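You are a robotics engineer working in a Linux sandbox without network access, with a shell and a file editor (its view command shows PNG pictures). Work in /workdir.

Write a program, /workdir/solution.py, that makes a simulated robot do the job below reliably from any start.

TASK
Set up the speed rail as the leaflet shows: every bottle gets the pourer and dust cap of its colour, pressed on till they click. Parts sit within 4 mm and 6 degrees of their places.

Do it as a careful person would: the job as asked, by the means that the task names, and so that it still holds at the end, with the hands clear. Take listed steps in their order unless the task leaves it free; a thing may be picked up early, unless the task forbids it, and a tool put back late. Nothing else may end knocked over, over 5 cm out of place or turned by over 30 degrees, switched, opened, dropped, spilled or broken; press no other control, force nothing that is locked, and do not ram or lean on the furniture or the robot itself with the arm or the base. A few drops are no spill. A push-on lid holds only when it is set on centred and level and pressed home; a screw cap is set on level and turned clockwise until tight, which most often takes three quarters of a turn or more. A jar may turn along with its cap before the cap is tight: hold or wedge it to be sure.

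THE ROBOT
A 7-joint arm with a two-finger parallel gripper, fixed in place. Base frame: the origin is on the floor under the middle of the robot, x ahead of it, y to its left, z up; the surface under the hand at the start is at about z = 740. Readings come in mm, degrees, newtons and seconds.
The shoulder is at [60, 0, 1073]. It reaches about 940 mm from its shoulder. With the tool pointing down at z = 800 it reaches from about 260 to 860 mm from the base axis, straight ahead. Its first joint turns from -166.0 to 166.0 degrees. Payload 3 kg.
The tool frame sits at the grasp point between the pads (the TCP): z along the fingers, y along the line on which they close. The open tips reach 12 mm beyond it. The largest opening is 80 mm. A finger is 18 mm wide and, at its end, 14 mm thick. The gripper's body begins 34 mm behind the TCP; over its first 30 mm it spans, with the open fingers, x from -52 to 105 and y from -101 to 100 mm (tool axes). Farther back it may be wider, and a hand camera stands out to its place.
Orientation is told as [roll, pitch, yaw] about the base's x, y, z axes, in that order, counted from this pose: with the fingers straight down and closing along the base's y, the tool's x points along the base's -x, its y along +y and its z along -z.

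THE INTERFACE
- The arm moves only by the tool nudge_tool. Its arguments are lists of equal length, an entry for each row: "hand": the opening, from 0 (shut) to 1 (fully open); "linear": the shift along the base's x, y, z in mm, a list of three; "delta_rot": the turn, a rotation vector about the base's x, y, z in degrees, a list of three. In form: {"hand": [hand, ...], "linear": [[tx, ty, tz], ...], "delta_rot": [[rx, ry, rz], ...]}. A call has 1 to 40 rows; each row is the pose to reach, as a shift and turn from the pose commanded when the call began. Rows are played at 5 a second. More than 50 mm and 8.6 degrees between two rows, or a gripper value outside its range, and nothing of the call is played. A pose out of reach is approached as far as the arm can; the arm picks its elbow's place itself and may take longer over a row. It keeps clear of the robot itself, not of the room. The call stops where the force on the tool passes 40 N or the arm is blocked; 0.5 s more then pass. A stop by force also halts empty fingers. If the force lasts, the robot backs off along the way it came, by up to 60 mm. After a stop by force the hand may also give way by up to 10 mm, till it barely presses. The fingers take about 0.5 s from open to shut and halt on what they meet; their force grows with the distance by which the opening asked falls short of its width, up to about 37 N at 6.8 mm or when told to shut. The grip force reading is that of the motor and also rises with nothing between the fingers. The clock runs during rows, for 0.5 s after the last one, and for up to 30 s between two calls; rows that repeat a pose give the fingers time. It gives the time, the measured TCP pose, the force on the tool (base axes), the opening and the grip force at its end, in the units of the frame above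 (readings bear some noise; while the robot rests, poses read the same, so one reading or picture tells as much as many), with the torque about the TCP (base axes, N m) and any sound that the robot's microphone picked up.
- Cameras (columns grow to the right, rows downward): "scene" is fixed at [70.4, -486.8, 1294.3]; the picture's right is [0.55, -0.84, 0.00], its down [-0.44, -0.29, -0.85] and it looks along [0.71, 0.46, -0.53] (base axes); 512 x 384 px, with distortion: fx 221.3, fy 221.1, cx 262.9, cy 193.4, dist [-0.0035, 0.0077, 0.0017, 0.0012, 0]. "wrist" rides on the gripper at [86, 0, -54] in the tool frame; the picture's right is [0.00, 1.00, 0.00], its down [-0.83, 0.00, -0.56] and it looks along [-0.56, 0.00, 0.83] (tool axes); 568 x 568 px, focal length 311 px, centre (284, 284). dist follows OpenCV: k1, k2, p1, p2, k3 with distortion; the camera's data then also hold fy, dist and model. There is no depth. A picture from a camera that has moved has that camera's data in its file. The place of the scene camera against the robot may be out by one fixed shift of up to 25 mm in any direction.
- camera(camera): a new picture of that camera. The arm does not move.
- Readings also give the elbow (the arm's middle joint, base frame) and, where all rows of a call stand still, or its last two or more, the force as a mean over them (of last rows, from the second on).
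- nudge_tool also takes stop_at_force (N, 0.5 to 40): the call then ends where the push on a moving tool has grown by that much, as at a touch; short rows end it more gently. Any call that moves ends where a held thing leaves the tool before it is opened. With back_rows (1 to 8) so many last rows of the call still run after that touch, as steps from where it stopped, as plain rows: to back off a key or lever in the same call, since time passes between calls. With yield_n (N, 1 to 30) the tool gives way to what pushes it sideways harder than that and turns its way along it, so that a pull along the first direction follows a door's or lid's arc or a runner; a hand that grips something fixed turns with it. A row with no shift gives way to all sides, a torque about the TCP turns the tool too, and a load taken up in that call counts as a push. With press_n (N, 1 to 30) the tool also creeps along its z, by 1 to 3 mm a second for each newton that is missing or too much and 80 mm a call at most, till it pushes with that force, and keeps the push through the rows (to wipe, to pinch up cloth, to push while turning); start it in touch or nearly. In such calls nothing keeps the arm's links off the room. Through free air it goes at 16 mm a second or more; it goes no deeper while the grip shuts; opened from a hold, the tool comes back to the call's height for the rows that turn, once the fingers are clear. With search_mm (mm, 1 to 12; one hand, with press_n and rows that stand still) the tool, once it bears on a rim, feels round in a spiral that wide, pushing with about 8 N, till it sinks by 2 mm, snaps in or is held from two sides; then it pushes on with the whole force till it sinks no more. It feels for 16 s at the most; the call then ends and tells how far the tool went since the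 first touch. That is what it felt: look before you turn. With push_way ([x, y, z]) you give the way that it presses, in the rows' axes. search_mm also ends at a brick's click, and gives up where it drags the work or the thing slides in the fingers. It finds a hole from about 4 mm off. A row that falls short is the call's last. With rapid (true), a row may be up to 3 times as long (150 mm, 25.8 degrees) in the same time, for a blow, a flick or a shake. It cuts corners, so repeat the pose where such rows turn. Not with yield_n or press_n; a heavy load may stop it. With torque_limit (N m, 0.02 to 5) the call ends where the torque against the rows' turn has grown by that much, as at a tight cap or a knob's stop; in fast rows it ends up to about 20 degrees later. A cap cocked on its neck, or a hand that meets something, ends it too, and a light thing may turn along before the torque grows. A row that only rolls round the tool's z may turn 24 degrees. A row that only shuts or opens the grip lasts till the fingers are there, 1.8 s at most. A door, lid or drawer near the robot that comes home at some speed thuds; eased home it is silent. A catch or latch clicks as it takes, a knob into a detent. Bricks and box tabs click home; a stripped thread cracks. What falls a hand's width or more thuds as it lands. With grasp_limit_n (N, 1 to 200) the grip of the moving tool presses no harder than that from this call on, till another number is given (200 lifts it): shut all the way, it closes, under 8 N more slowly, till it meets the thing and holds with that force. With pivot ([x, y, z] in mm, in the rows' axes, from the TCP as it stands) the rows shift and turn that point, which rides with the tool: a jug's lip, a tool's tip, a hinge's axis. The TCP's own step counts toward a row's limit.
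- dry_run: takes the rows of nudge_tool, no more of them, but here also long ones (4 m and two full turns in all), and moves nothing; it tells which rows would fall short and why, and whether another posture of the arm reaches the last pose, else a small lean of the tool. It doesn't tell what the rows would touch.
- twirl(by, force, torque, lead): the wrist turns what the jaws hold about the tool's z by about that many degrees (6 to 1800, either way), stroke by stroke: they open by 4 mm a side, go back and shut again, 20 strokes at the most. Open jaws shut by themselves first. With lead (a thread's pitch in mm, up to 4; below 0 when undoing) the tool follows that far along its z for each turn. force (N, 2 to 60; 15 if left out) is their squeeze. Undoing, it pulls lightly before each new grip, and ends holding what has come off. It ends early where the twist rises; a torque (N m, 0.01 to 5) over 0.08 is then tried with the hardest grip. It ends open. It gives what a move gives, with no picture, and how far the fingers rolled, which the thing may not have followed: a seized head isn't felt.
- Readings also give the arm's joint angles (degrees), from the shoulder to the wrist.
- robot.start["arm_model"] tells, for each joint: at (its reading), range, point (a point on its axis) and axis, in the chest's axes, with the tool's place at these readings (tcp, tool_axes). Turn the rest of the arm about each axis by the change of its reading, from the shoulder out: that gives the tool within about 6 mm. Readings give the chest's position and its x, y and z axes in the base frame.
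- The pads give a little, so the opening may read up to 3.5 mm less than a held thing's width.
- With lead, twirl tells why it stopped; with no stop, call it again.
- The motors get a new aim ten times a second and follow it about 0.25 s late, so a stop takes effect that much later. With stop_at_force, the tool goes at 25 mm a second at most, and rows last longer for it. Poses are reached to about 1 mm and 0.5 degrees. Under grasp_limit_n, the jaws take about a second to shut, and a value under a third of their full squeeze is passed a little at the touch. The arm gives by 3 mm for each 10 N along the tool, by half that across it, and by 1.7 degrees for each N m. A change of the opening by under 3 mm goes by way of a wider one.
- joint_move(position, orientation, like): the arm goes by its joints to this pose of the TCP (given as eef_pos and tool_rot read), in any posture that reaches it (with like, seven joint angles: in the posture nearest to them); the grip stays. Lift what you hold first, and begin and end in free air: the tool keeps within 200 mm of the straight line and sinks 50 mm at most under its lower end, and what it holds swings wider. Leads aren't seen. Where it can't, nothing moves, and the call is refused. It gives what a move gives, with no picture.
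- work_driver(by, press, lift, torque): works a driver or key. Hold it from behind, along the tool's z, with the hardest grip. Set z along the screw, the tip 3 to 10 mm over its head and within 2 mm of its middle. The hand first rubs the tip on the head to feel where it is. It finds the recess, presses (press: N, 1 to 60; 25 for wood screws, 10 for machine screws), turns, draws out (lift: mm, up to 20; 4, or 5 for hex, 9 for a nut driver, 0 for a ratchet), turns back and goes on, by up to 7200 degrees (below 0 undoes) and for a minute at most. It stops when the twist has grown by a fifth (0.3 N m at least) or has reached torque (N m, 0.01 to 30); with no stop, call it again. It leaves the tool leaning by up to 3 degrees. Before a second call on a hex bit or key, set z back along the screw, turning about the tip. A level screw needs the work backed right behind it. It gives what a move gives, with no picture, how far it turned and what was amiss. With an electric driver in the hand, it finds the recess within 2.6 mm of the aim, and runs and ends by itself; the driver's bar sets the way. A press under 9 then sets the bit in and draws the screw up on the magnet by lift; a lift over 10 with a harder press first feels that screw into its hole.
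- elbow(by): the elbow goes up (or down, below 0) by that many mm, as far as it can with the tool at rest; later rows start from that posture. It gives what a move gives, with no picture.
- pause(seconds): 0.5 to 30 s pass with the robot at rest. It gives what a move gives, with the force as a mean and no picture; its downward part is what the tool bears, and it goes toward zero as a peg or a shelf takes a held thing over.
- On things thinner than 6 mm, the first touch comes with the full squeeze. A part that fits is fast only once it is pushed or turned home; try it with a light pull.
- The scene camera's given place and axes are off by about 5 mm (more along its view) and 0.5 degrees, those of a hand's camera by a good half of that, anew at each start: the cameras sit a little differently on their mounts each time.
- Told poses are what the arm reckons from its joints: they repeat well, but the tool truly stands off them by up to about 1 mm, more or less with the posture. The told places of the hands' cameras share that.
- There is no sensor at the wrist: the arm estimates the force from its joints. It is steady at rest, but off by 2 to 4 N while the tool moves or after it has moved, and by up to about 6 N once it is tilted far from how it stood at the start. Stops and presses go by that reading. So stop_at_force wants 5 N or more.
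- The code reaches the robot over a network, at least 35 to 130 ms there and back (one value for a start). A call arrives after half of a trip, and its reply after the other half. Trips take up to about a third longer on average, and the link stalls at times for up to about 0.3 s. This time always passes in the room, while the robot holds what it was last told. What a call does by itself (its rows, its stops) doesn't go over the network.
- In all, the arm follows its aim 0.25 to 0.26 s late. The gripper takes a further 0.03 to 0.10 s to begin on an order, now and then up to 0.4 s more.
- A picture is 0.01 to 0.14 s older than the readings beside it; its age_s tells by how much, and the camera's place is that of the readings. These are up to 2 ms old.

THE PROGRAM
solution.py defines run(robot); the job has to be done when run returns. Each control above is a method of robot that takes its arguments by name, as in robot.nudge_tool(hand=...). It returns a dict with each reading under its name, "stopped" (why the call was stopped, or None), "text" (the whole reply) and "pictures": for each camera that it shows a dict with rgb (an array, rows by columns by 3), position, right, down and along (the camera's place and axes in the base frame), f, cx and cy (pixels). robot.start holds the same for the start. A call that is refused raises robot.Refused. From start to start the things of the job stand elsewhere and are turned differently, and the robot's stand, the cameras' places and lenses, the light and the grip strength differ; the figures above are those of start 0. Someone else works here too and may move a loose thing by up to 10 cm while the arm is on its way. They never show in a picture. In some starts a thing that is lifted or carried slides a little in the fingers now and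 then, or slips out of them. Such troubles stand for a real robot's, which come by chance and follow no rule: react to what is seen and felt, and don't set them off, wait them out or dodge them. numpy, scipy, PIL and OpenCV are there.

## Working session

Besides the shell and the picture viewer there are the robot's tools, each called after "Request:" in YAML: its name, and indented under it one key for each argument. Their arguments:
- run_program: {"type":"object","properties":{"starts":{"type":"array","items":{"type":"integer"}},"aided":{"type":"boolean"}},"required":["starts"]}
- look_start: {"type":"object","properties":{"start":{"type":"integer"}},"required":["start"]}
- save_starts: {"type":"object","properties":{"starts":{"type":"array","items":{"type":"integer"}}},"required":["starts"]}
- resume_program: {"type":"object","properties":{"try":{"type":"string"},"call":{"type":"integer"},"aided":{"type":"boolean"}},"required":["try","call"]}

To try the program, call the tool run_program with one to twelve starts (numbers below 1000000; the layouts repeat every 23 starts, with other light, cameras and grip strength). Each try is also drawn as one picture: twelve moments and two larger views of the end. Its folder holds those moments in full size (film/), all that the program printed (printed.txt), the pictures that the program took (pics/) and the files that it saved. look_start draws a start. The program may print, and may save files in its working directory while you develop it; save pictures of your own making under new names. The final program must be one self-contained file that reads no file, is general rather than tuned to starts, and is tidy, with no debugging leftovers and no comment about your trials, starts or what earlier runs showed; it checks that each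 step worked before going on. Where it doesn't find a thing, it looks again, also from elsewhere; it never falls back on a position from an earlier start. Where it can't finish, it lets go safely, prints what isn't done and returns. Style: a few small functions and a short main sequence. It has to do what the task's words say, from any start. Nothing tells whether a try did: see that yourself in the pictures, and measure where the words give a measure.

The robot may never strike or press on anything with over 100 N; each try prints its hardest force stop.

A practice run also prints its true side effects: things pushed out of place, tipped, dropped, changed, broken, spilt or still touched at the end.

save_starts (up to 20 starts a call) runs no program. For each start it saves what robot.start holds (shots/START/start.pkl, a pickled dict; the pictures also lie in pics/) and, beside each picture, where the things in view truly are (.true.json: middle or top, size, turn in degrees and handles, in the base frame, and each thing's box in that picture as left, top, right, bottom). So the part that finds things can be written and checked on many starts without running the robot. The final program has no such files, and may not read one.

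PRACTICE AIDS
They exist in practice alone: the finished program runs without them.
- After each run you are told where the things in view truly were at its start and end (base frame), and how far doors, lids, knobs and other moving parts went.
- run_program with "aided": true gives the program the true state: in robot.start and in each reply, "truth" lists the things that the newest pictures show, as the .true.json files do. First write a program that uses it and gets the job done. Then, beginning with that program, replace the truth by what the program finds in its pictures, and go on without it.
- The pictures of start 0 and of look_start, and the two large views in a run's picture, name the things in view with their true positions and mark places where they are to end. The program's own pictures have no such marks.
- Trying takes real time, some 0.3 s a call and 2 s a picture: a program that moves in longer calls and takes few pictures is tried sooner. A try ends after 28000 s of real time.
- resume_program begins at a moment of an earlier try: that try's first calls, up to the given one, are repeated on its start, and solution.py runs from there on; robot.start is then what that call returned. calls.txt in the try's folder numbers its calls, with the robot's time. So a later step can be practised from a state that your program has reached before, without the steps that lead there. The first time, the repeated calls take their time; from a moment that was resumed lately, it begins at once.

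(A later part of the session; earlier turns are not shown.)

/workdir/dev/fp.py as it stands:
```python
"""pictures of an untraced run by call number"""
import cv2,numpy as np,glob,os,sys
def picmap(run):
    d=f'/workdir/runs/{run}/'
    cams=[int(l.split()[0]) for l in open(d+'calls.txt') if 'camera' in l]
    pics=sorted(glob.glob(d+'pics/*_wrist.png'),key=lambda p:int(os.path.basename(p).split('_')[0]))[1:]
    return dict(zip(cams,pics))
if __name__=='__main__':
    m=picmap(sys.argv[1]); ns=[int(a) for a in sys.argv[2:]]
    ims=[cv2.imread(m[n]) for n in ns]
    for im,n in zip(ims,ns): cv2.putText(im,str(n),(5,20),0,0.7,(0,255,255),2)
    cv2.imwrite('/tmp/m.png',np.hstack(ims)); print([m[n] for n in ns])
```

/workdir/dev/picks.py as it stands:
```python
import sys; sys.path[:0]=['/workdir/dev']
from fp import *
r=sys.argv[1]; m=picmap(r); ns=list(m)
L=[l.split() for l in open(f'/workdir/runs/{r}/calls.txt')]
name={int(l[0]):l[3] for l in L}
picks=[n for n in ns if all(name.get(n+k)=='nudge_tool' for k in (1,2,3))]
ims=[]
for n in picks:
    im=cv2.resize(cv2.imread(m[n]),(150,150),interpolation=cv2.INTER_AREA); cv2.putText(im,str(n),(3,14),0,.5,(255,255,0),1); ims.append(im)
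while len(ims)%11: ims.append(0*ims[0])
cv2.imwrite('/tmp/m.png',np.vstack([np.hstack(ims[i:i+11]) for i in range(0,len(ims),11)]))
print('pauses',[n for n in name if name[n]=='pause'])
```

```bash
cd /workdir && python dev/picks.py 037_start575009; n=$(grep pause runs/037_start575009/calls.txt | tail -1 | cut -d' ' -f1); sed -n "$((n-14)),$((n+5))p" runs/037_start575009/calls.txt | tr '\n' ';'; sed -n 175,270p src/b_arm.py
```

```text
pauses [714, 1116, 1184]
1170 1708.9 s camera;1171 1709.6 s dry_run;1172 1711.0 s nudge_tool;1173 1715.2 s nudge_tool;1174 1716.2 s elbow;1175 1716.3 s camera;1176 1719.1 s nudge_tool;1177 1721.5 s nudge_tool;1178 1722.6 s nudge_tool;1179 1724.4 s nudge_tool;1180 1724.5 s camera;1181 1724.8 s dry_run;1182 1729.7 s nudge_tool;1183 1731.5 s nudge_tool;1184 1735.0 s pause;1185 1735.3 s dry_run;1186 1740.7 s nudge_tool;1187 1742.2 s nudge_tool;1188 1742.3 s camera;1189 1742.4 s dry_run;            for height in np.arange(min(*places[:, 2], 1000) + 10, 1150, 35):
                lows, highs = (-180, near, height, -twist, -lean, -lean, 0), (180, far, 2000, twist, lean, lean, 0)
                yield through(knots[0], *np.clip(knots, lows, highs), knots[1])
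                yield through(knots[0], lifted[0], *np.clip(lifted, lows, highs), lifted[1], knots[1])

    def effort(self, poses):
        """The length of a way; with a load, stretches count more where it would fall far or behind the rail's front."""
        if not self.held:
            return len(poses)
        x, _, z = apply(inv(self.world.bench), poses[:, :3, 3]).T
        return np.sum(1 + (z - TABLE - self.held.shape.length) / 100 + 3 * (x > -110))

    def try_travel(self, goal, opening=80, onward=()):
        """Goes through free air to the goal, where an empty hand takes this opening; tells whether there was a way.

        onward: the poses that the arm has to reach from there.
        """
        ends, on_the_way = np.array([self.pose, goal]), min(self.reply["grip_width"], opening)
        at_ends = np.clip(self.clearance(ends, on_the_way)[0], -8, 16) - 2
        for poses in sorted(self.routes(goal, 22 if self.held else 36), key=self.effort):
            wanted = np.minimum((at_ends + norm(poses[:, None, :2, 3] - ends[:, :2, 3], axis=2) / 6).min(1), 25)
            if (self.clearance(poses, on_the_way)[0] >= wanted).all() and self.reaches(np.array([*poses, *onward])):
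                if not self.held and opening < self.opening:
                    self.grip(opening)
                if stop := self.play(poses, settle=2):
                    raise Trouble(stop)
                if not self.held and opening > self.opening:
                    self.grip(opening)
                self.lift_elbow()
                return True
        return False

    def lift_elbow(self):
        """The elbow strays as the arm moves; this brings it back up to where the plans expect it."""
        _, points, _ = self.chain.forward(self.chain.solve(self.pose[None])[0])
        if norm(self.reply["elbow"] - points[0, 3]) > 50:
            self.reply = self.robot.elbow(by=300)

    def travel(self, goal, opening=80, onward=()):
        if self.twisted and not self.held:
            self.unwind()
        if not (self.try_travel(goal, opening, onward) or self.unwind() and self.try_travel(goal, opening, onward)):
            self.failed.append(goal)
            raise Trouble("no free way for the arm")

    def reaches(self, poses):
        some = poses[::-1][::(len(poses) + 39) // 40][::-1]
        return "would fall short" not in self.robot.dry_run(**self.rows(some))["text"]

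    @property
    def twisted(self):
        _, _, upper_arm, _, forearm, _, _ = self.reply["joint angles"]
        return abs(upper_arm) > 85 or abs(forearm) > 125

    def unwind(self, side=None):
        """Goes high up on this side of the robot and takes the plain elbow-up posture; tells whether it could."""
        side = np.clip(bearing(self.pose[:3, 3]), -45, 75) if side is None else side
        goal = frame(tool_rotation(5 * Y, side), self.chain.points[0] * (1, 1, 0) + 430 * heading(side) + 1150 * UP)
        way_there = (goal - self.pose)[:3, 3]
        if self.world.bench is None:
            self.play(line(self.pose, shifted(self.pose, way_there * UP), 36))
        elif not any(map(self.try_travel, (goal, shifted(self.pose, way_there), shifted(self.pose, way_there * UP)))):
            return False
        orientation = Rotation.from_matrix(goal[:3, :3] @ TOOL_DOWN).as_euler("xyz", degrees=True)
        self.reply = self.robot.joint_move(position=goal[:3, 3].tolist(), orientation=orientation.tolist(),
                                           like=self.chain.solve(goal[None])[0][0].tolist())
        self.pose = read_pose(self.reply) if self.reply["stopped"] else goal
        return not self.reply["stopped"]
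```

View /tmp/m.png

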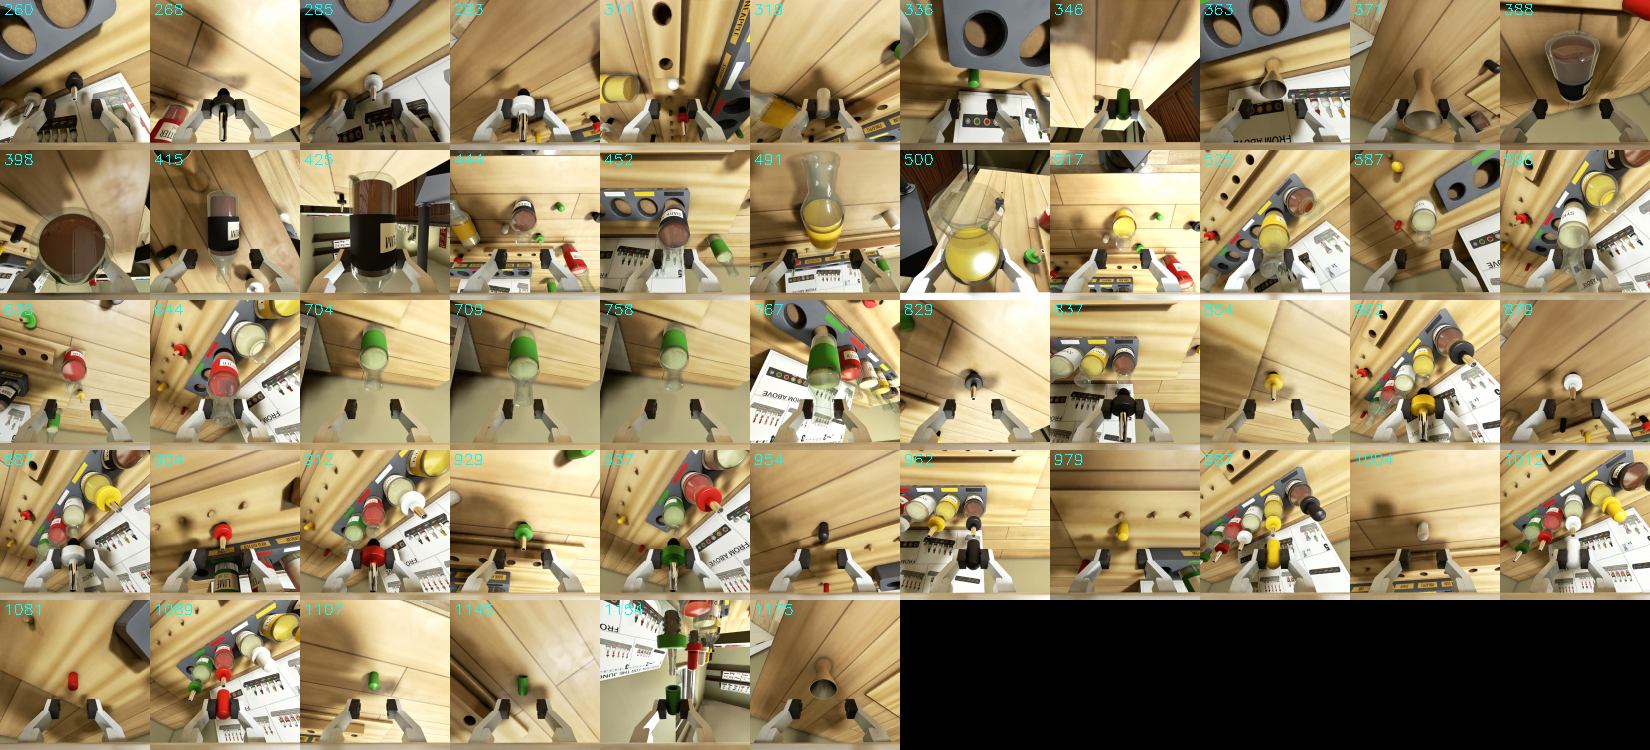

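View /workdir/runs/037_start575009/film.png

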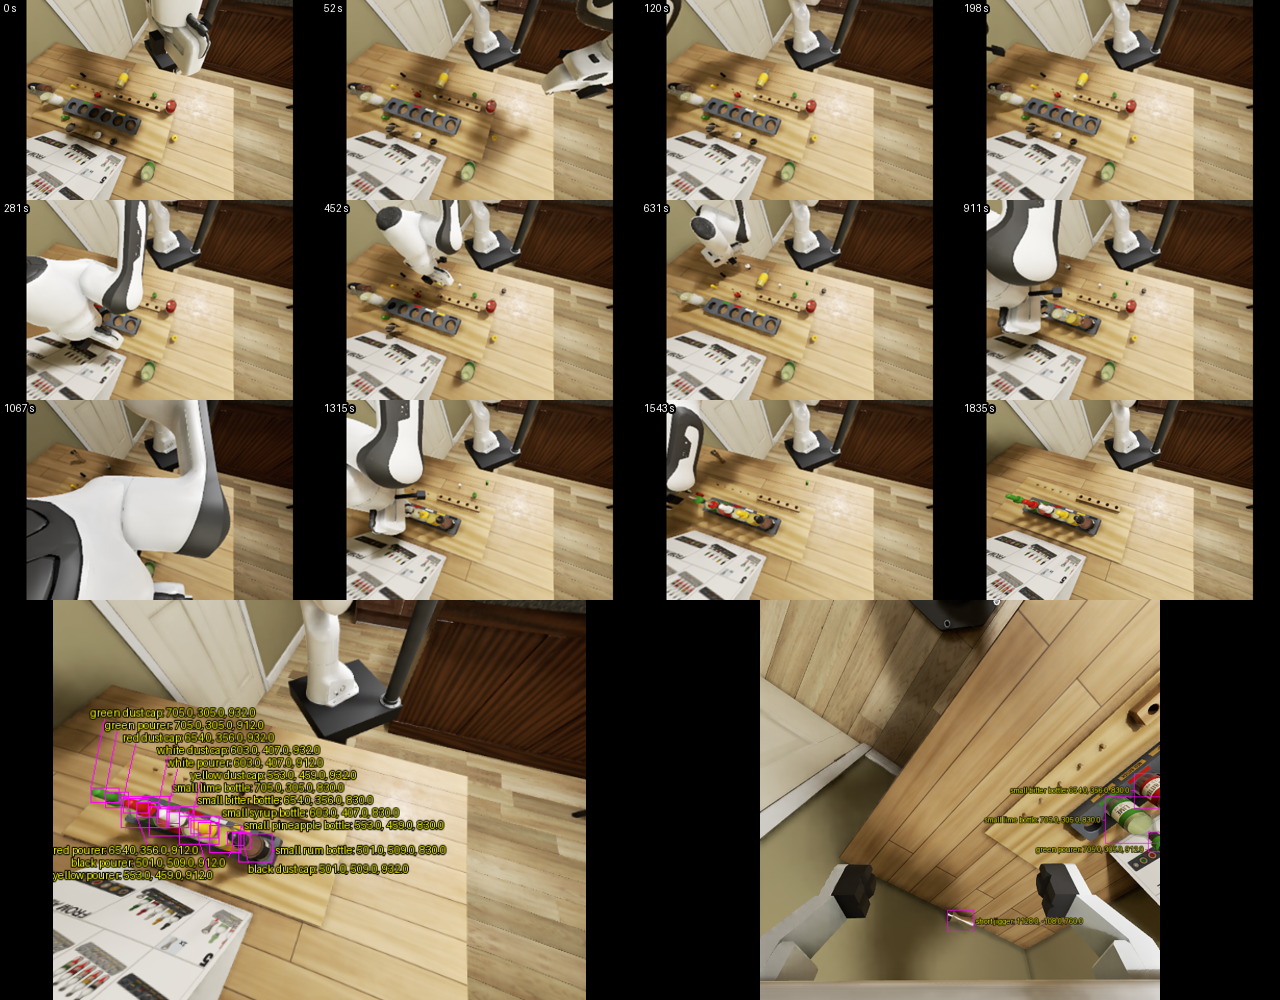

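Request:
run_program:
  starts: [575016,575013,575005,575003,575002,575001]

```text
start 575016: the program ran to its end; ended at 1444 s after 974 calls; force stops 0; side effects: none; picture: runs/038_start575016/film.png
truly, at the start (base frame, mm): small rum bottle middle [732.0, 70.0, 812.0], turned -169.0 degrees; small pineapple bottle middle [489.0, 747.0, 822.0], turned 102.0 degrees; small syrup bottle middle [592.0, 106.0, 766.0], turned -41.0 degrees; small bitter bottle middle [589.0, 732.0, 812.0], turned -32.0 degrees; small lime bottle middle [428.0, 572.0, 822.0], turned -137.0 degrees; short jigger middle [677.0, 520.0, 791.0], turned -180.0 degrees; black pourer middle [523.0, 241.0, 757.0], turned 116.0 degrees; black dust cap middle [613.0, 366.0, 768.0], turned -141.0 degrees; yellow pourer middle [313.0, 625.0, 770.0], turned -49.0 degrees; yellow dust cap middle [722.0, 251.0, 768.0], turned -127.0 degrees; white pourer middle [380.0, 398.0, 770.0], turned 124.0 degrees; white dust cap middle [619.0, 321.0, 768.0], turned -71.0 degrees; red pourer middle [359.0, 690.0, 770.0], turned -55.0 degrees; red dust cap middle [584.0, 390.0, 768.0], turned -57.0 degrees; green pourer middle [629.0, 579.0, 780.0], turned 159.0 degrees; green dust cap middle [559.0, 197.0, 758.0], turned -44.0 degrees
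truly, at the end (base frame, mm): small rum bottle middle [537.0, 544.0, 830.0], turned -43.0 degrees; small pineapple bottle middle [588.0, 494.0, 830.0], turned -44.0 degrees; small syrup bottle middle [638.0, 443.0, 830.0], turned -45.0 degrees; small bitter bottle middle [689.0, 392.0, 830.0], turned -48.0 degrees; small lime bottle middle [741.0, 341.0, 830.0], turned -45.0 degrees; short jigger middle [787.0, 293.0, 799.0], turned 120.0 degrees; black pourer middle [537.0, 544.0, 912.0], turned -121.0 degrees; black dust cap middle [537.0, 544.0, 932.0], turned -149.0 degrees; yellow pourer middle [588.0, 494.0, 912.0], turned -109.0 degrees; yellow dust cap middle [588.0, 494.0, 932.0], turned -121.0 degrees; white pourer middle [638.0, 443.0, 912.0], turned 73.0 degrees; white dust cap middle [638.0, 443.0, 932.0], turned -68.0 degrees; red pourer middle [689.0, 392.0, 912.0], turned -115.0 degrees; red dust cap middle [689.0, 392.0, 932.0], turned -50.0 degrees; green pourer middle [741.0, 341.0, 912.0], turned 136.0 degrees; green dust cap middle [741.0, 341.0, 932.0], turned -52.0 degrees
The speed rail is set up.

start 575013: the program ran to its end; ended at 2032 s after 1366 calls; force stops 0; side effects: none; picture: runs/038_start575013/film.png
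truly, at the start (base frame, mm): small rum bottle middle [874.0, -392.0, 765.0], turned -86.0 degrees; small pineapple bottle middle [397.0, 267.0, 765.0], turned 90.0 degrees; small syrup bottle middle [660.0, -300.0, 822.0], turned -69.0 degrees; small bitter bottle middle [765.0, 464.0, 765.0], turned 176.0 degrees; small lime bottle middle [738.0, 288.0, 822.0], turned -99.0 degrees; short jigger middle [732.0, -323.0, 791.0], turned -94.0 degrees; black pourer middle [558.0, 322.0, 780.0], turned -171.0 degrees; black dust cap middle [505.0, -328.0, 768.0], turned 83.0 degrees; yellow pourer middle [740.0, 10.0, 780.0], turned 10.0 degrees; yellow dust cap middle [686.0, -429.0, 758.0], turned -22.0 degrees; white pourer middle [773.0, -186.0, 780.0], turned 86.0 degrees; white dust cap middle [459.0, -347.0, 758.0], turned -89.0 degrees; red pourer middle [579.0, 113.0, 780.0], turned 111.0 degrees; red dust cap middle [825.0, -331.0, 749.0], turned -81.0 degrees; green pourer middle [674.0, 408.0, 770.0], turned 74.0 degrees; green dust cap middle [729.0, -96.0, 768.0], turned 136.0 degrees
truly, at the end (base frame, mm): small rum bottle middle [664.0, 154.0, 830.0], turned -90.0 degrees; small pineapple bottle middle [664.0, 83.0, 830.0], turned -90.0 degrees; small syrup bottle middle [665.0, 11.0, 830.0], turned -91.0 degrees; small bitter bottle middle [663.0, -62.0, 830.0], turned -90.0 degrees; small lime bottle middle [663.0, -133.0, 830.0], turned -90.0 degrees; short jigger middle [664.0, -201.0, 799.0], turned -124.0 degrees; black pourer middle [664.0, 154.0, 912.0], turned 158.0 degrees; black dust cap middle [664.0, 154.0, 932.0], turned 97.0 degrees; yellow pourer middle [664.0, 83.0, 912.0], turned 45.0 degrees; yellow dust cap middle [664.0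, 83.0, 932.0], turned 53.0 degrees; white pourer middle [665.0, 11.0, 912.0], turned 3.0 degrees; white dust cap middle [665.0, 11.0, 932.0], turned -60.0 degrees; red pourer middle [663.0, -62.0, 912.0], turned 51.0 degrees; red dust cap middle [663.0, -62.0, 932.0], turned -61.0 degrees; green pourer middle [663.0, -133.0, 912.0], turned -2.0 degrees; green dust cap middle [663.0, -133.0, 932.0], turned 142.0 degrees
Trying again: the yellow pourer slipped from the fingers.
Trying again: the yellow pourer slipped from the fingers.
Trying again: the yellow bottle slipped from the fingers.
Trying again: the green bottle slipped from the fingers.
Trying again: the black pourer slipped from the fingers.
The speed rail is set up.

start 575005: the program ran to its end; ended at 1625 s after 1027 calls; force stops 0; side effects: none; picture: runs/038_start575005/film.png
truly, at the start (base frame, mm): small rum bottle middle [700.0, -391.0, 766.0], turned -176.0 degrees; small pineapple bottle middle [751.0, 244.0, 822.0], turned 83.0 degrees; small syrup bottle middle [496.0, -253.0, 822.0], turned 104.0 degrees; small bitter bottle middle [568.0, 438.0, 822.0], turned -155.0 degrees; small lime bottle middle [737.0, 547.0, 766.0], turned -180.0 degrees; short jigger middle [648.0, -181.0, 791.0], turned 38.0 degrees; black pourer middle [480.0, 304.0, 770.0], turned -75.0 degrees; black dust cap middle [476.0, -77.0, 758.0], turned -109.0 degrees; yellow pourer middle [831.0, 339.0, 770.0], turned 102.0 degrees; yellow dust cap middle [555.0, -16.0, 768.0], turned 93.0 degrees; white pourer middle [579.0, 48.0, 780.0], turned 92.0 degrees; white dust cap middle [586.0, 223.0, 768.0], turned -55.0 degrees; red pourer middle [804.0, 399.0, 770.0], turned -168.0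 degrees; red dust cap middle [798.0, -59.0, 759.0], turned -88.0 degrees; green pourer middle [457.0, 155.0, 770.0], turned 177.0 degrees; green dust cap middle [740.0, 98.0, 768.0], turned -19.0 degrees
truly, at the end (base frame, mm): small rum bottle middle [664.0, 256.0, 830.0], turned -91.0 degrees; small pineapple bottle middle [663.0, 184.0, 830.0], turned -90.0 degrees; small syrup bottle middle [663.0, 111.0, 830.0], turned -92.0 degrees; small bitter bottle middle [665.0, 40.0, 830.0], turned -88.0 degrees; small lime bottle middle [664.0, -33.0, 830.0], turned -89.0 degrees; short jigger middle [663.0, -100.0, 799.0], turned 23.0 degrees; black pourer middle [664.0, 256.0, 912.0], turned -53.0 degrees; black dust cap middle [664.0, 256.0, 932.0], turned -89.0 degrees; yellow pourer middle [663.0, 184.0, 912.0], turned -138.0 degrees; yellow dust cap middle [663.0, 184.0, 932.0], turned 123.0 degrees; white pourer middle [663.0, 111.0, 912.0], turned 144.0 degrees; white dust cap middle [663.0, 111.0, 932.0], turned -33.0 degrees; red pourer middle [665.0, 40.0, 912.0], turned -85.0 degrees; red dust cap middle [665.0, 40.0, 932.0], turned -7.0 degrees; green pourer middle [664.0, -33.0, 912.0], turned 117.0 degrees; green dust cap middle [664.0, -33.0, 932.0], turned -41.0 degrees
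The speed rail is set up.

start 575003: the program ran to its end; ended at 1596 s after 965 calls; force stops 0; side effects: none; picture: runs/038_start575003/film.png
truly, at the start (base frame, mm): small rum bottle middle [878.0, -321.0, 765.0], turned -83.0 degrees; small pineapple bottle middle [451.0, 57.0, 812.0], turned -155.0 degrees; small syrup bottle middle [731.0, -432.0, 812.0], turned -39.0 degrees; small bitter bottle middle [668.0, 271.0, 822.0], turned -171.0 degrees; small lime bottle middle [459.0, 186.0, 812.0], turned -92.0 degrees; short jigger middle [602.0, -442.0, 760.0], turned -1.0 degrees; black pourer middle [567.0, 92.0, 780.0], turned 77.0 degrees; black dust cap middle [506.0, -36.0, 768.0], turned 97.0 degrees; yellow pourer middle [573.0, 175.0, 780.0], turned -4.0 degrees; yellow dust cap middle [780.0, -119.0, 768.0], turned 142.0 degrees; white pourer middle [463.0, -131.0, 757.0], turned -68.0 degrees; white dust cap middle [768.0, -197.0, 768.0], turned 173.0 degrees; red pourer middle [708.0, 405.0, 770.0], turned 44.0 degrees; red dust cap middle [474.0, -107.0, 749.0], turned -96.0 degrees; green pourer middle [483.0, 259.0, 770.0], turned -153.0 degrees; green dust cap middle [472.0, -283.0, 749.0], turned -86.0 degrees
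truly, at the end (base frame, mm): small rum bottle middle [664.0, 156.0, 830.0], turned -90.0 degrees; small pineapple bottle middle [664.0, 82.0, 830.0], turned -90.0 degrees; small syrup bottle middle [664.0, 12.0, 830.0], turned -90.0 degrees; small bitter bottle middle [664.0, -60.0, 830.0], turned -89.0 degrees; small lime bottle middle [664.0, -132.0, 830.0], turned -90.0 degrees; short jigger middle [665.0, -199.0, 799.0], turned 113.0 degrees; black pourer middle [664.0, 156.0, 912.0], turned 92.0 degrees; black dust cap middle [664.0, 156.0, 932.0], turned 122.0 degrees; yellow pourer middle [664.0, 82.0, 912.0], turned 41.0 degrees; yellow dust cap middle [664.0, 82.0, 932.0], turned 158.0 degrees; white pourer middle [664.0, 12.0, 912.0], turned -4.0 degrees; white dust cap middle [664.0, 12.0, 932.0], turned -170.0 degrees; red pourer middle [664.0, -60.0, 912.0], turned -31.0 degrees; red dust cap middle [664.0, -60.0, 932.0], turned 121.0 degrees; green pourer middle [664.0, -132.0, 912.0], turned 147.0 degrees; green dust cap middle [664.0, -132.0, 932.0], turned 158.0 degrees
The speed rail is set up.

start 575002: the program ran to its end; ended at 1739 s after 1149 calls; force stops 0; side effects: none; picture: runs/038_start575002/film.png
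truly, at the start (base frame, mm): small rum bottle middle [780.0, -384.0, 766.0], turned 3.0 degrees; small pineapple bottle middle [597.0, 411.0, 822.0], turned -48.0 degrees; small syrup bottle middle [885.0, -197.0, 765.0], turned -88.0 degrees; small bitter bottle middle [451.0, 304.0, 812.0], turned -33.0 degrees; small lime bottle middle [639.0, 505.0, 812.0], turned 177.0 degrees; short jigger middle [762.0, -43.0, 791.0], turned -135.0 degrees; black pourer middle [766.0, 65.0, 780.0], turned -44.0 degrees; black dust cap middle [578.0, 106.0, 768.0], turned 56.0 degrees; yellow pourer middle [704.0, 441.0, 780.0], turned -109.0 degrees; yellow dust cap middle [688.0, -314.0, 758.0], turned 156.0 degrees; white pourer middle [461.0, 232.0, 770.0], turned 176.0 degrees; white dust cap middle [471.0, 93.0, 758.0], turned 60.0 degrees; red pourer middle [805.0, 357.0, 770.0], turned 140.0 degrees; red dust cap middle [474.0, -177.0, 749.0], turned 89.0 degrees; green pourer middle [683.0, 336.0, 780.0], turned -93.0 degrees; green dust cap middle [632.0, -219.0, 768.0], turned -43.0 degrees
truly, at the end (base frame, mm): small rum bottle middle [665.0, 255.0, 830.0], turned -89.0 degrees; small pineapple bottle middle [664.0, 182.0, 830.0], turned -91.0 degrees; small syrup bottle middle [664.0, 110.0, 830.0], turned -89.0 degrees; small bitter bottle middle [664.0, 40.0, 830.0], turned -89.0 degrees; small lime bottle middle [664.0, -33.0, 830.0], turned -91.0 degrees; short jigger middle [665.0, -99.0, 799.0], turned 150.0 degrees; black pourer middle [665.0, 255.0, 912.0], turned -23.0 degrees; black dust cap middle [665.0, 255.0, 932.0], turned 78.0 degrees; yellow pourer middle [664.0, 182.0, 912.0], turned -94.0 degrees; yellow dust cap middle [664.0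, 182.0, 932.0], turned -83.0 degrees; white pourer middle [664.0, 110.0, 912.0], turned -161.0 degrees; white dust cap middle [664.0, 110.0, 932.0], turned 83.0 degrees; red pourer middle [664.0, 40.0, 912.0], turned 21.0 degrees; red dust cap middle [664.0, 40.0, 932.0], turned -53.0 degrees; green pourer middle [664.0, -33.0, 912.0], turned 92.0 degrees; green dust cap middle [664.0, -33.0, 932.0], turned -22.0 degrees
Trying again: the black bottle slipped from the fingers.
Trying again: the white bottle slipped from the fingers.
The speed rail is set up.

start 575001: the program ran to its end; ended at 1419 s after 956 calls; force stops 0; side effects: none; picture: runs/038_start575001/film.png
truly, at the start (base frame, mm): small rum bottle middle [669.0, -491.0, 765.0], turned 0.0 degrees; small pineapple bottle middle [637.0, 248.0, 822.0], turned -66.0 degrees; small syrup bottle middle [381.0, -257.0, 765.0], turned -84.0 degrees; small bitter bottle middle [758.0, 279.0, 822.0], turned -40.0 degrees; small lime bottle middle [508.0, 349.0, 822.0], turned 160.0 degrees; short jigger middle [763.0, -13.0, 791.0], turned 25.0 degrees; black pourer middle [441.0, 137.0, 770.0], turned 109.0 degrees; black dust cap middle [469.0, -30.0, 749.0], turned 87.0 degrees; yellow pourer middle [735.0, 377.0, 770.0], turned 118.0 degrees; yellow dust cap middle [504.0, -359.0, 768.0], turned 76.0 degrees; white pourer middle [443.0, 56.0, 757.0], turned 81.0 degrees; white dust cap middle [773.0, -179.0, 768.0], turned 116.0 degrees; red pourer middle [734.0, 124.0, 780.0], turned 24.0 degrees; red dust cap middle [728.0, -238.0, 768.0], turned 56.0 degrees; green pourer middle [750.0, -94.0, 780.0], turned 66.0 degrees; green dust cap middle [481.0, -92.0, 758.0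], turned 127.0 degrees
truly, at the end (base frame, mm): small rum bottle middle [664.0, 156.0, 830.0], turned -91.0 degrees; small pineapple bottle middle [663.0, 83.0, 830.0], turned -91.0 degrees; small syrup bottle middle [664.0, 12.0, 830.0], turned -90.0 degrees; small bitter bottle middle [664.0, -60.0, 830.0], turned -91.0 degrees; small lime bottle middle [663.0, -132.0, 830.0], turned -89.0 degrees; short jigger middle [664.0, -200.0, 799.0], turned 32.0 degrees; black pourer middle [664.0, 156.0, 912.0], turned 109.0 degrees; black dust cap middle [664.0, 156.0, 932.0], turned -103.0 degrees; yellow pourer middle [663.0, 83.0, 912.0], turned 133.0 degrees; yellow dust cap middle [663.0, 83.0, 932.0], turned 120.0 degrees; white pourer middle [664.0, 12.0, 912.0], turned -30.0 degrees; white dust cap middle [664.0, 12.0, 932.0], turned 130.0 degrees; red pourer middle [664.0, -60.0, 912.0], turned -13.0 degrees; red dust cap middle [664.0, -60.0, 932.0], turned 61.0 degrees; green pourer middle [663.0, -132.0, 912.0], turned -18.0 degrees; green dust cap middle [663.0, -132.0, 932.0], turned 96.0 degrees
The speed rail is set up.
```

Request:
run_program:
  starts: [575000,575004,575006,575007,575008]

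```text
start 575000: the program ran to its end; ended at 1365 s after 929 calls; force stops 0; side effects: none; picture: runs/039_start575000/film.png
truly, at the start (base frame, mm): small rum bottle middle [775.0, -396.0, 822.0], turned 46.0 degrees; small pineapple bottle middle [452.0, 13.0, 812.0], turned -5.0 degrees; small syrup bottle middle [753.0, -101.0, 822.0], turned -154.0 degrees; small bitter bottle middle [740.0, 390.0, 812.0], turned 64.0 degrees; small lime bottle middle [824.0, 278.0, 812.0], turned -7.0 degrees; short jigger middle [434.0, -337.0, 760.0], turned -94.0 degrees; black pourer middle [480.0, -66.0, 770.0], turned 171.0 degrees; black dust cap middle [588.0, 146.0, 768.0], turned 148.0 degrees; yellow pourer middle [447.0, 110.0, 770.0], turned 103.0 degrees; yellow dust cap middle [453.0, -182.0, 758.0], turned 101.0 degrees; white pourer middle [454.0, 286.0, 770.0], turned 166.0 degrees; white dust cap middle [534.0, -370.0, 768.0], turned 23.0 degrees; red pourer middle [625.0, 346.0, 780.0], turned -81.0 degrees; red dust cap middle [752.0, -233.0, 768.0], turned -75.0 degrees; green pourer middle [714.0, 247.0, 780.0], turned 115.0 degrees; green dust cap middle [673.0, -277.0, 768.0], turned 26.0 degrees
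truly, at the end (base frame, mm): small rum bottle middle [664.0, 155.0, 830.0], turned -90.0 degrees; small pineapple bottle middle [664.0, 82.0, 830.0], turned -90.0 degrees; small syrup bottle middle [664.0, 10.0, 830.0], turned -91.0 degrees; small bitter bottle middle [665.0, -60.0, 830.0], turned -90.0 degrees; small lime bottle middle [664.0, -134.0, 830.0], turned -89.0 degrees; short jigger middle [665.0, -200.0, 799.0], turned 179.0 degrees; black pourer middle [664.0, 155.0, 912.0], turned -163.0 degrees; black dust cap middle [664.0, 155.0, 932.0], turned -175.0 degrees; yellow pourer middle [664.0, 82.0, 912.0], turned 134.0 degrees; yellow dust cap middle [664.0, 82.0, 932.0], turned 130.0 degrees; white pourer middle [664.0, 10.0, 912.0], turned -180.0 degrees; white dust cap middle [664.0, 10.0, 932.0], turned 73.0 degrees; red pourer middle [665.0, -60.0, 912.0], turned -148.0 degrees; red dust cap middle [665.0, -60.0, 932.0], turned -70.0 degrees; green pourer middle [664.0, -134.0, 912.0], turned -35.0 degrees; green dust cap middle [664.0, -134.0, 932.0], turned 47.0 degrees
Trying again: the yellow pourer was about to slip from the fingers.
Trying again: out of reach.
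The speed rail is set up.

start 575004: the program ran to its end; ended at 1216 s after 869 calls; force stops 0; side effects: none; picture: runs/039_start575004/film.png
truly, at the start (base frame, mm): small rum bottle middle [660.0, -629.0, 812.0], turned 2.0 degrees; small pineapple bottle middle [749.0, -183.0, 822.0], turned -107.0 degrees; small syrup bottle middle [549.0, -565.0, 822.0], turned -99.0 degrees; small bitter bottle middle [688.0, 136.0, 822.0], turned 19.0 degrees; small lime bottle middle [814.0, 78.0, 812.0], turned 136.0 degrees; short jigger middle [458.0, -412.0, 781.0], turned -119.0 degrees; black pourer middle [735.0, 35.0, 780.0], turned -33.0 degrees; black dust cap middle [471.0, -222.0, 758.0], turned -103.0 degrees; yellow pourer middle [566.0, 58.0, 780.0], turned -18.0 degrees; yellow dust cap middle [796.0, -464.0, 758.0], turned 21.0 degrees; white pourer middle [483.0, 89.0, 770.0], turned 42.0 degrees; white dust cap middle [680.0, -491.0, 768.0], turned 24.0 degrees; red pourer middle [458.0, -311.0, 770.0], turned -155.0 degrees; red dust cap middle [515.0, -263.0, 768.0], turned -133.0 degrees; green pourer middle [438.0, -46.0, 770.0], turned -57.0 degrees; green dust cap middle [570.0, -117.0, 768.0], turned -53.0 degrees
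truly, at the end (base frame, mm): small rum bottle middle [663.0, -45.0, 830.0], turned -91.0 degrees; small pineapple bottle middle [664.0, -116.0, 830.0], turned -91.0 degrees; small syrup bottle middle [664.0, -188.0, 830.0], turned -91.0 degrees; small bitter bottle middle [665.0, -261.0, 830.0], turned -91.0 degrees; small lime bottle middle [663.0, -333.0, 830.0], turned -89.0 degrees; short jigger middle [663.0, -400.0, 799.0], turned -126.0 degrees; black pourer middle [663.0, -45.0, 912.0], turned -41.0 degrees; black dust cap middle [663.0, -45.0, 932.0], turned -103.0 degrees; yellow pourer middle [664.0, -116.0, 912.0], turned -64.0 degrees; yellow dust cap middle [664.0, -116.0, 932.0], turned 82.0 degrees; white pourer middle [664.0, -188.0, 912.0], turned 0.0 degrees; white dust cap middle [664.0, -188.0, 932.0], turned -53.0 degrees; red pourer middle [665.0, -261.0, 912.0], turned -162.0 degrees; red dust cap middle [665.0, -261.0, 932.0], turned -142.0 degrees; green pourer middle [663.0, -333.0, 912.0], turned -101.0 degrees; green dust cap middle [663.0, -333.0, 932.0], turned -108.0 degrees
The speed rail is set up.

start 575006: the program ran to its end; ended at 1443 s after 968 calls; force stops 0; side effects: none; picture: runs/039_start575006/film.png
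truly, at the start (base frame, mm): small rum bottle middle [602.0, 44.0, 766.0], turned -45.0 degrees; small pineapple bottle middle [351.0, 648.0, 822.0], turned 167.0 degrees; small syrup bottle middle [742.0, 219.0, 822.0], turned 174.0 degrees; small bitter bottle middle [214.0, 474.0, 812.0], turned -33.0 degrees; small lime bottle middle [477.0, 752.0, 812.0], turned -165.0 degrees; short jigger middle [856.0, 179.0, 781.0], turned 155.0 degrees; black pourer middle [222.0, 648.0, 780.0], turned 142.0 degrees; black dust cap middle [459.0, 234.0, 758.0], turned 70.0 degrees; yellow pourer middle [206.0, 588.0, 780.0], turned -40.0 degrees; yellow dust cap middle [864.0, 337.0, 758.0], turned 46.0 degrees; white pourer middle [503.0, 179.0, 770.0], turned 110.0 degrees; white dust cap middle [426.0, 463.0, 768.0], turned -159.0 degrees; red pourer middle [327.0, 415.0, 770.0], turned -130.0 degrees; red dust cap middle [794.0, 317.0, 768.0], turned -25.0 degrees; green pourer middle [411.0, 312.0, 770.0], turned 71.0 degrees; green dust cap middle [530.0, 587.0, 768.0], turned -159.0 degrees
truly, at the end (base frame, mm): small rum bottle middle [431.0, 579.0, 830.0], turned -47.0 degrees; small pineapple bottle middle [481.0, 528.0, 830.0], turned -45.0 degrees; small syrup bottle middle [532.0, 477.0, 830.0], turned -45.0 degrees; small bitter bottle middle [584.0, 426.0, 830.0], turned -46.0 degrees; small lime bottle middle [634.0, 375.0, 830.0], turned -45.0 degrees; short jigger middle [682.0, 328.0, 799.0], turned -130.0 degrees; black pourer middle [431.0, 579.0, 912.0], turned 150.0 degrees; black dust cap middle [431.0, 579.0, 932.0], turned 92.0 degrees; yellow pourer middle [481.0, 528.0, 912.0], turned -48.0 degrees; yellow dust cap middle [481.0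, 528.0, 932.0], turned -150.0 degrees; white pourer middle [532.0, 477.0, 912.0], turned 95.0 degrees; white dust cap middle [532.0, 477.0, 932.0], turned -158.0 degrees; red pourer middle [584.0, 426.0, 912.0], turned 178.0 degrees; red dust cap middle [584.0, 426.0, 932.0], turned -62.0 degrees; green pourer middle [634.0, 375.0, 912.0], turned 34.0 degrees; green dust cap middle [634.0, 375.0, 932.0], turned 149.0 degrees
The speed rail is set up.

start 575007: the program ran to its end; ended at 1361 s after 907 calls; force stops 0; side effects: none; picture: runs/039_start575007/film.png
truly, at the start (base frame, mm): small rum bottle middle [440.0, -450.0, 812.0], turned -122.0 degrees; small pineapple bottle middle [513.0, 191.0, 822.0], turned -76.0 degrees; small syrup bottle middle [523.0, -186.0, 822.0], turned -100.0 degrees; small bitter bottle middle [809.0, 91.0, 812.0], turned -150.0 degrees; small lime bottle middle [649.0, 254.0, 812.0], turned -69.0 degrees; short jigger middle [675.0, -597.0, 760.0], turned 1.0 degrees; black pourer middle [549.0, -355.0, 780.0], turned -24.0 degrees; black dust cap middle [614.0, -443.0, 768.0], turned 174.0 degrees; yellow pourer middle [581.0, 39.0, 780.0], turned 45.0 degrees; yellow dust cap middle [605.0, -531.0, 768.0], turned -52.0 degrees; white pourer middle [686.0, 81.0, 780.0], turned -161.0 degrees; white dust cap middle [744.0, -23.0, 768.0], turned -123.0 degrees; red pourer middle [773.0, 22.0, 780.0], turned 95.0 degrees; red dust cap middle [449.0, -226.0, 758.0], turned -79.0 degrees; green pourer middle [451.0, -85.0, 770.0], turned 21.0 degrees; green dust cap middle [730.0, -197.0, 768.0], turned -56.0 degrees
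truly, at the end (base frame, mm): small rum bottle middle [663.0, 5.0, 830.0], turned -90.0 degrees; small pineapple bottle middle [665.0, -67.0, 830.0], turned -89.0 degrees; small syrup bottle middle [663.0, -140.0, 830.0], turned -90.0 degrees; small bitter bottle middle [664.0, -211.0, 830.0], turned -90.0 degrees; small lime bottle middle [664.0, -283.0, 830.0], turned -92.0 degrees; short jigger middle [664.0, -351.0, 799.0], turned 143.0 degrees; black pourer middle [663.0, 5.0, 912.0], turned -23.0 degrees; black dust cap middle [663.0, 5.0, 932.0], turned -149.0 degrees; yellow pourer middle [665.0, -67.0, 912.0], turned -8.0 degrees; yellow dust cap middle [665.0, -67.0, 932.0], turned -16.0 degrees; white pourer middle [663.0, -140.0, 912.0], turned -56.0 degrees; white dust cap middle [663.0, -140.0, 932.0], turned 171.0 degrees; red pourer middle [664.0, -211.0, 912.0], turned 95.0 degrees; red dust cap middle [664.0, -211.0, 932.0], turned -96.0 degrees; green pourer middle [664.0, -283.0, 912.0], turned -17.0 degrees; green dust cap middle [664.0, -283.0, 932.0], turned -87.0 degrees
The speed rail is set up.

start 575008: the program ran to its end; ended at 1373 s after 882 calls; force stops 0; side effects: none; picture: runs/039_start575008/film.png
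truly, at the start (base frame, mm): small rum bottle middle [660.0, -256.0, 822.0], turned 41.0 degrees; small pineapple bottle middle [692.0, 569.0, 766.0], turned -2.0 degrees; small syrup bottle middle [535.0, -255.0, 822.0], turned 74.0 degrees; small bitter bottle middle [781.0, 434.0, 822.0], turned -119.0 degrees; small lime bottle middle [697.0, 355.0, 822.0], turned -54.0 degrees; short jigger middle [743.0, 15.0, 791.0], turned -162.0 degrees; black pourer middle [629.0, 387.0, 780.0], turned 16.0 degrees; black dust cap middle [579.0, -163.0, 768.0], turned 111.0 degrees; yellow pourer middle [480.0, 373.0, 770.0], turned 50.0 degrees; yellow dust cap middle [746.0, -341.0, 758.0], turned 46.0 degrees; white pourer middle [478.0, 293.0, 770.0], turned -110.0 degrees; white dust cap middle [777.0, 173.0, 768.0], turned 142.0 degrees; red pourer middle [587.0, 117.0, 767.0], turned 74.0 degrees; red dust cap middle [706.0, -341.0, 758.0], turned 41.0 degrees; green pourer middle [616.0, 490.0, 770.0], turned -126.0 degrees; green dust cap middle [448.0, 4.0, 758.0], turned -55.0 degrees
truly, at the end (base frame, mm): small rum bottle middle [663.0, 256.0, 830.0], turned -90.0 degrees; small pineapple bottle middle [664.0, 184.0, 830.0], turned -90.0 degrees; small syrup bottle middle [664.0, 112.0, 830.0], turned -89.0 degrees; small bitter bottle middle [664.0, 39.0, 830.0], turned -90.0 degrees; small lime bottle middle [664.0, -33.0, 830.0], turned -91.0 degrees; short jigger middle [664.0, -99.0, 799.0], turned 92.0 degrees; black pourer middle [663.0, 256.0, 912.0], turned -14.0 degrees; black dust cap middle [663.0, 256.0, 932.0], turned 134.0 degrees; yellow pourer middle [664.0, 184.0, 912.0], turned -40.0 degrees; yellow dust cap middle [664.0, 184.0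, 932.0], turned 98.0 degrees; white pourer middle [664.0, 112.0, 912.0], turned -66.0 degrees; white dust cap middle [664.0, 112.0, 932.0], turned 155.0 degrees; red pourer middle [664.0, 39.0, 912.0], turned 120.0 degrees; red dust cap middle [664.0, 39.0, 932.0], turned 75.0 degrees; green pourer middle [664.0, -33.0, 912.0], turned 152.0 degrees; green dust cap middle [664.0, -33.0, 932.0], turned -55.0 degrees
The speed rail is set up.
```

```bash
cd /workdir && cmp solution.py dev/final_v5.py && echo same && for d in runs/03[6-9]_*; do echo "$d: $(tr '\n' ' ' < $d/printed.txt | sed 's/Trying again: the //g; s/ from the fingers//g')"; done
```

```text
same
runs/036_start575010: fingers missed the white dust cap. The speed rail is set up. 
runs/036_start575011: The speed rail is set up. 
runs/036_start575012: green dust cap slipped. red pourer slipped. yellow dust cap slipped. The speed rail is set up. 
runs/036_start575017: The speed rail is set up. 
runs/036_start575018: yellow pourer slipped. The speed rail is set up. 
runs/036_start575019: The speed rail is set up. 
runs/037_start575009: green bottle was about to slip. green dust cap slipped. steel jigger slipped. Not done: steel jigger. 
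runs/037_start575014: The speed rail is set up. 
runs/037_start575015: The speed rail is set up. 
runs/037_start575020: yellow pourer slipped. The speed rail is set up. 
runs/037_start575021: The speed rail is set up. 
runs/037_start575022: The speed rail is set up. 
runs/038_start575001: The speed rail is set up. 
runs/038_start575002: black bottle slipped. white bottle slipped. The speed rail is set up. 
runs/038_start575003: The speed rail is set up. 
runs/038_start575005: The speed rail is set up. 
runs/038_start575013: yellow pourer slipped. yellow pourer slipped. yellow bottle slipped. green bottle slipped. black pourer slipped. The speed rail is set up. 
runs/038_start575016: The speed rail is set up. 
runs/039_start575000: yellow pourer was about to slip. Trying again: out of reach. The speed rail is set up. 
runs/039_start575004: The speed rail is set up. 
runs/039_start575006: The speed rail is set up. 
runs/039_start575007: The speed rail is set up. 
runs/039_start575008: The speed rail is set up. 
```

View /workdir/runs/038_start575013/film.png

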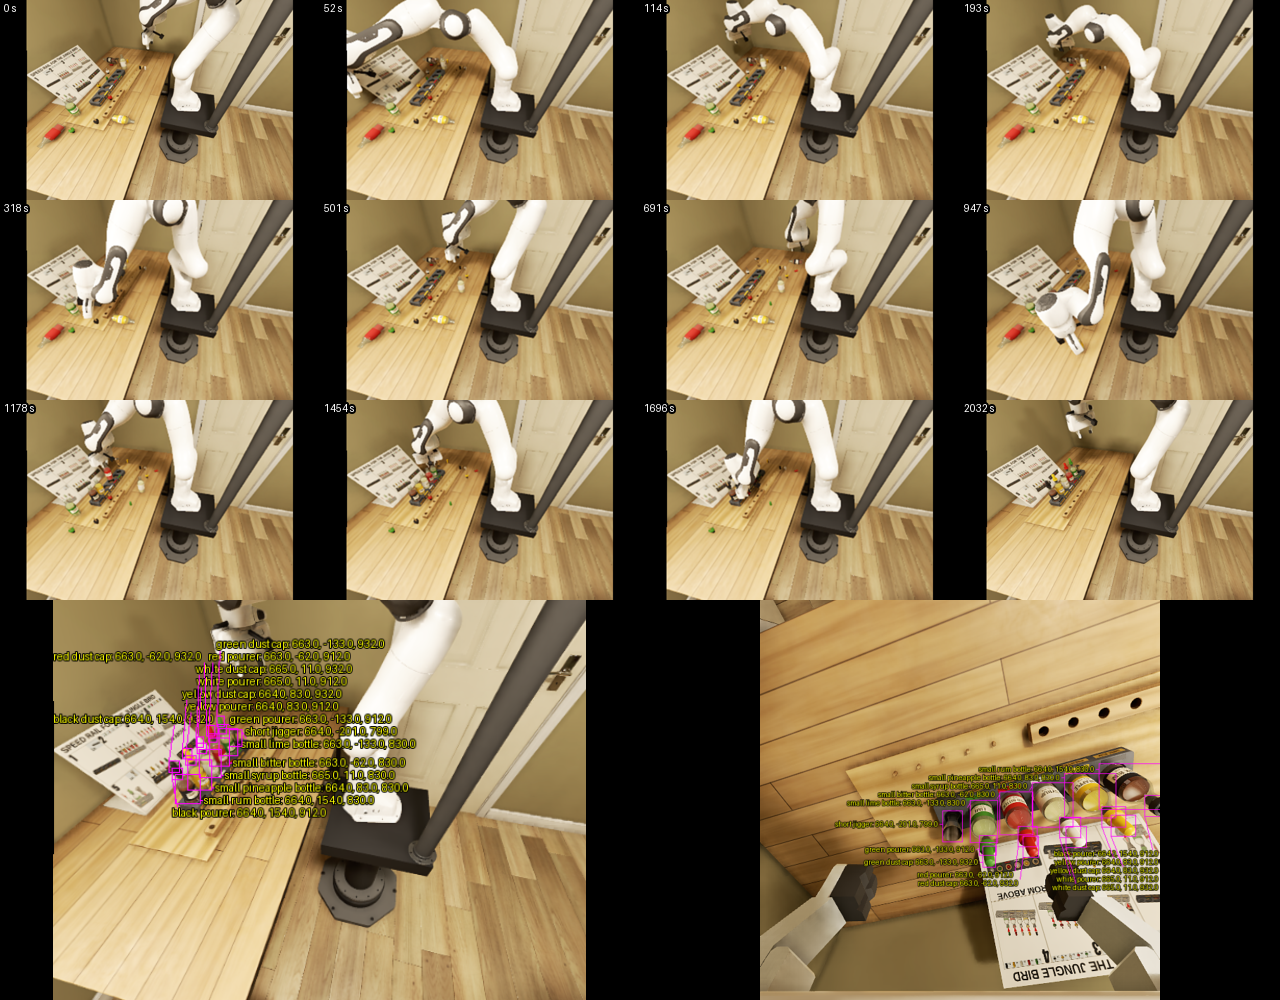

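```bash
cd /workdir && python - <<'E'
import ast,re
s=open('solution.py').read(); t=ast.parse(s)
names=[n.name for n in ast.walk(t) if isinstance(n,(ast.FunctionDef,ast.ClassDef))]
print('unused:',[n for n in names if not n.startswith('__') and len(re.findall(r'\b'+n+r'\b',s))<2])
print('file access:',re.findall(r'\bopen\(|pickle|imwrite|imread|truth|np\.load',s))
print('prints:',re.findall(r'print\(.*',s))
E
```

```text
unused: []
file access: []
prints: ['print(f"Trying again: {trouble}.")', 'print(f"Stopped: {trouble}.")', 'print(f"Not done: {\', \'.join(left)}." if left else "The speed rail is set up.")']
```

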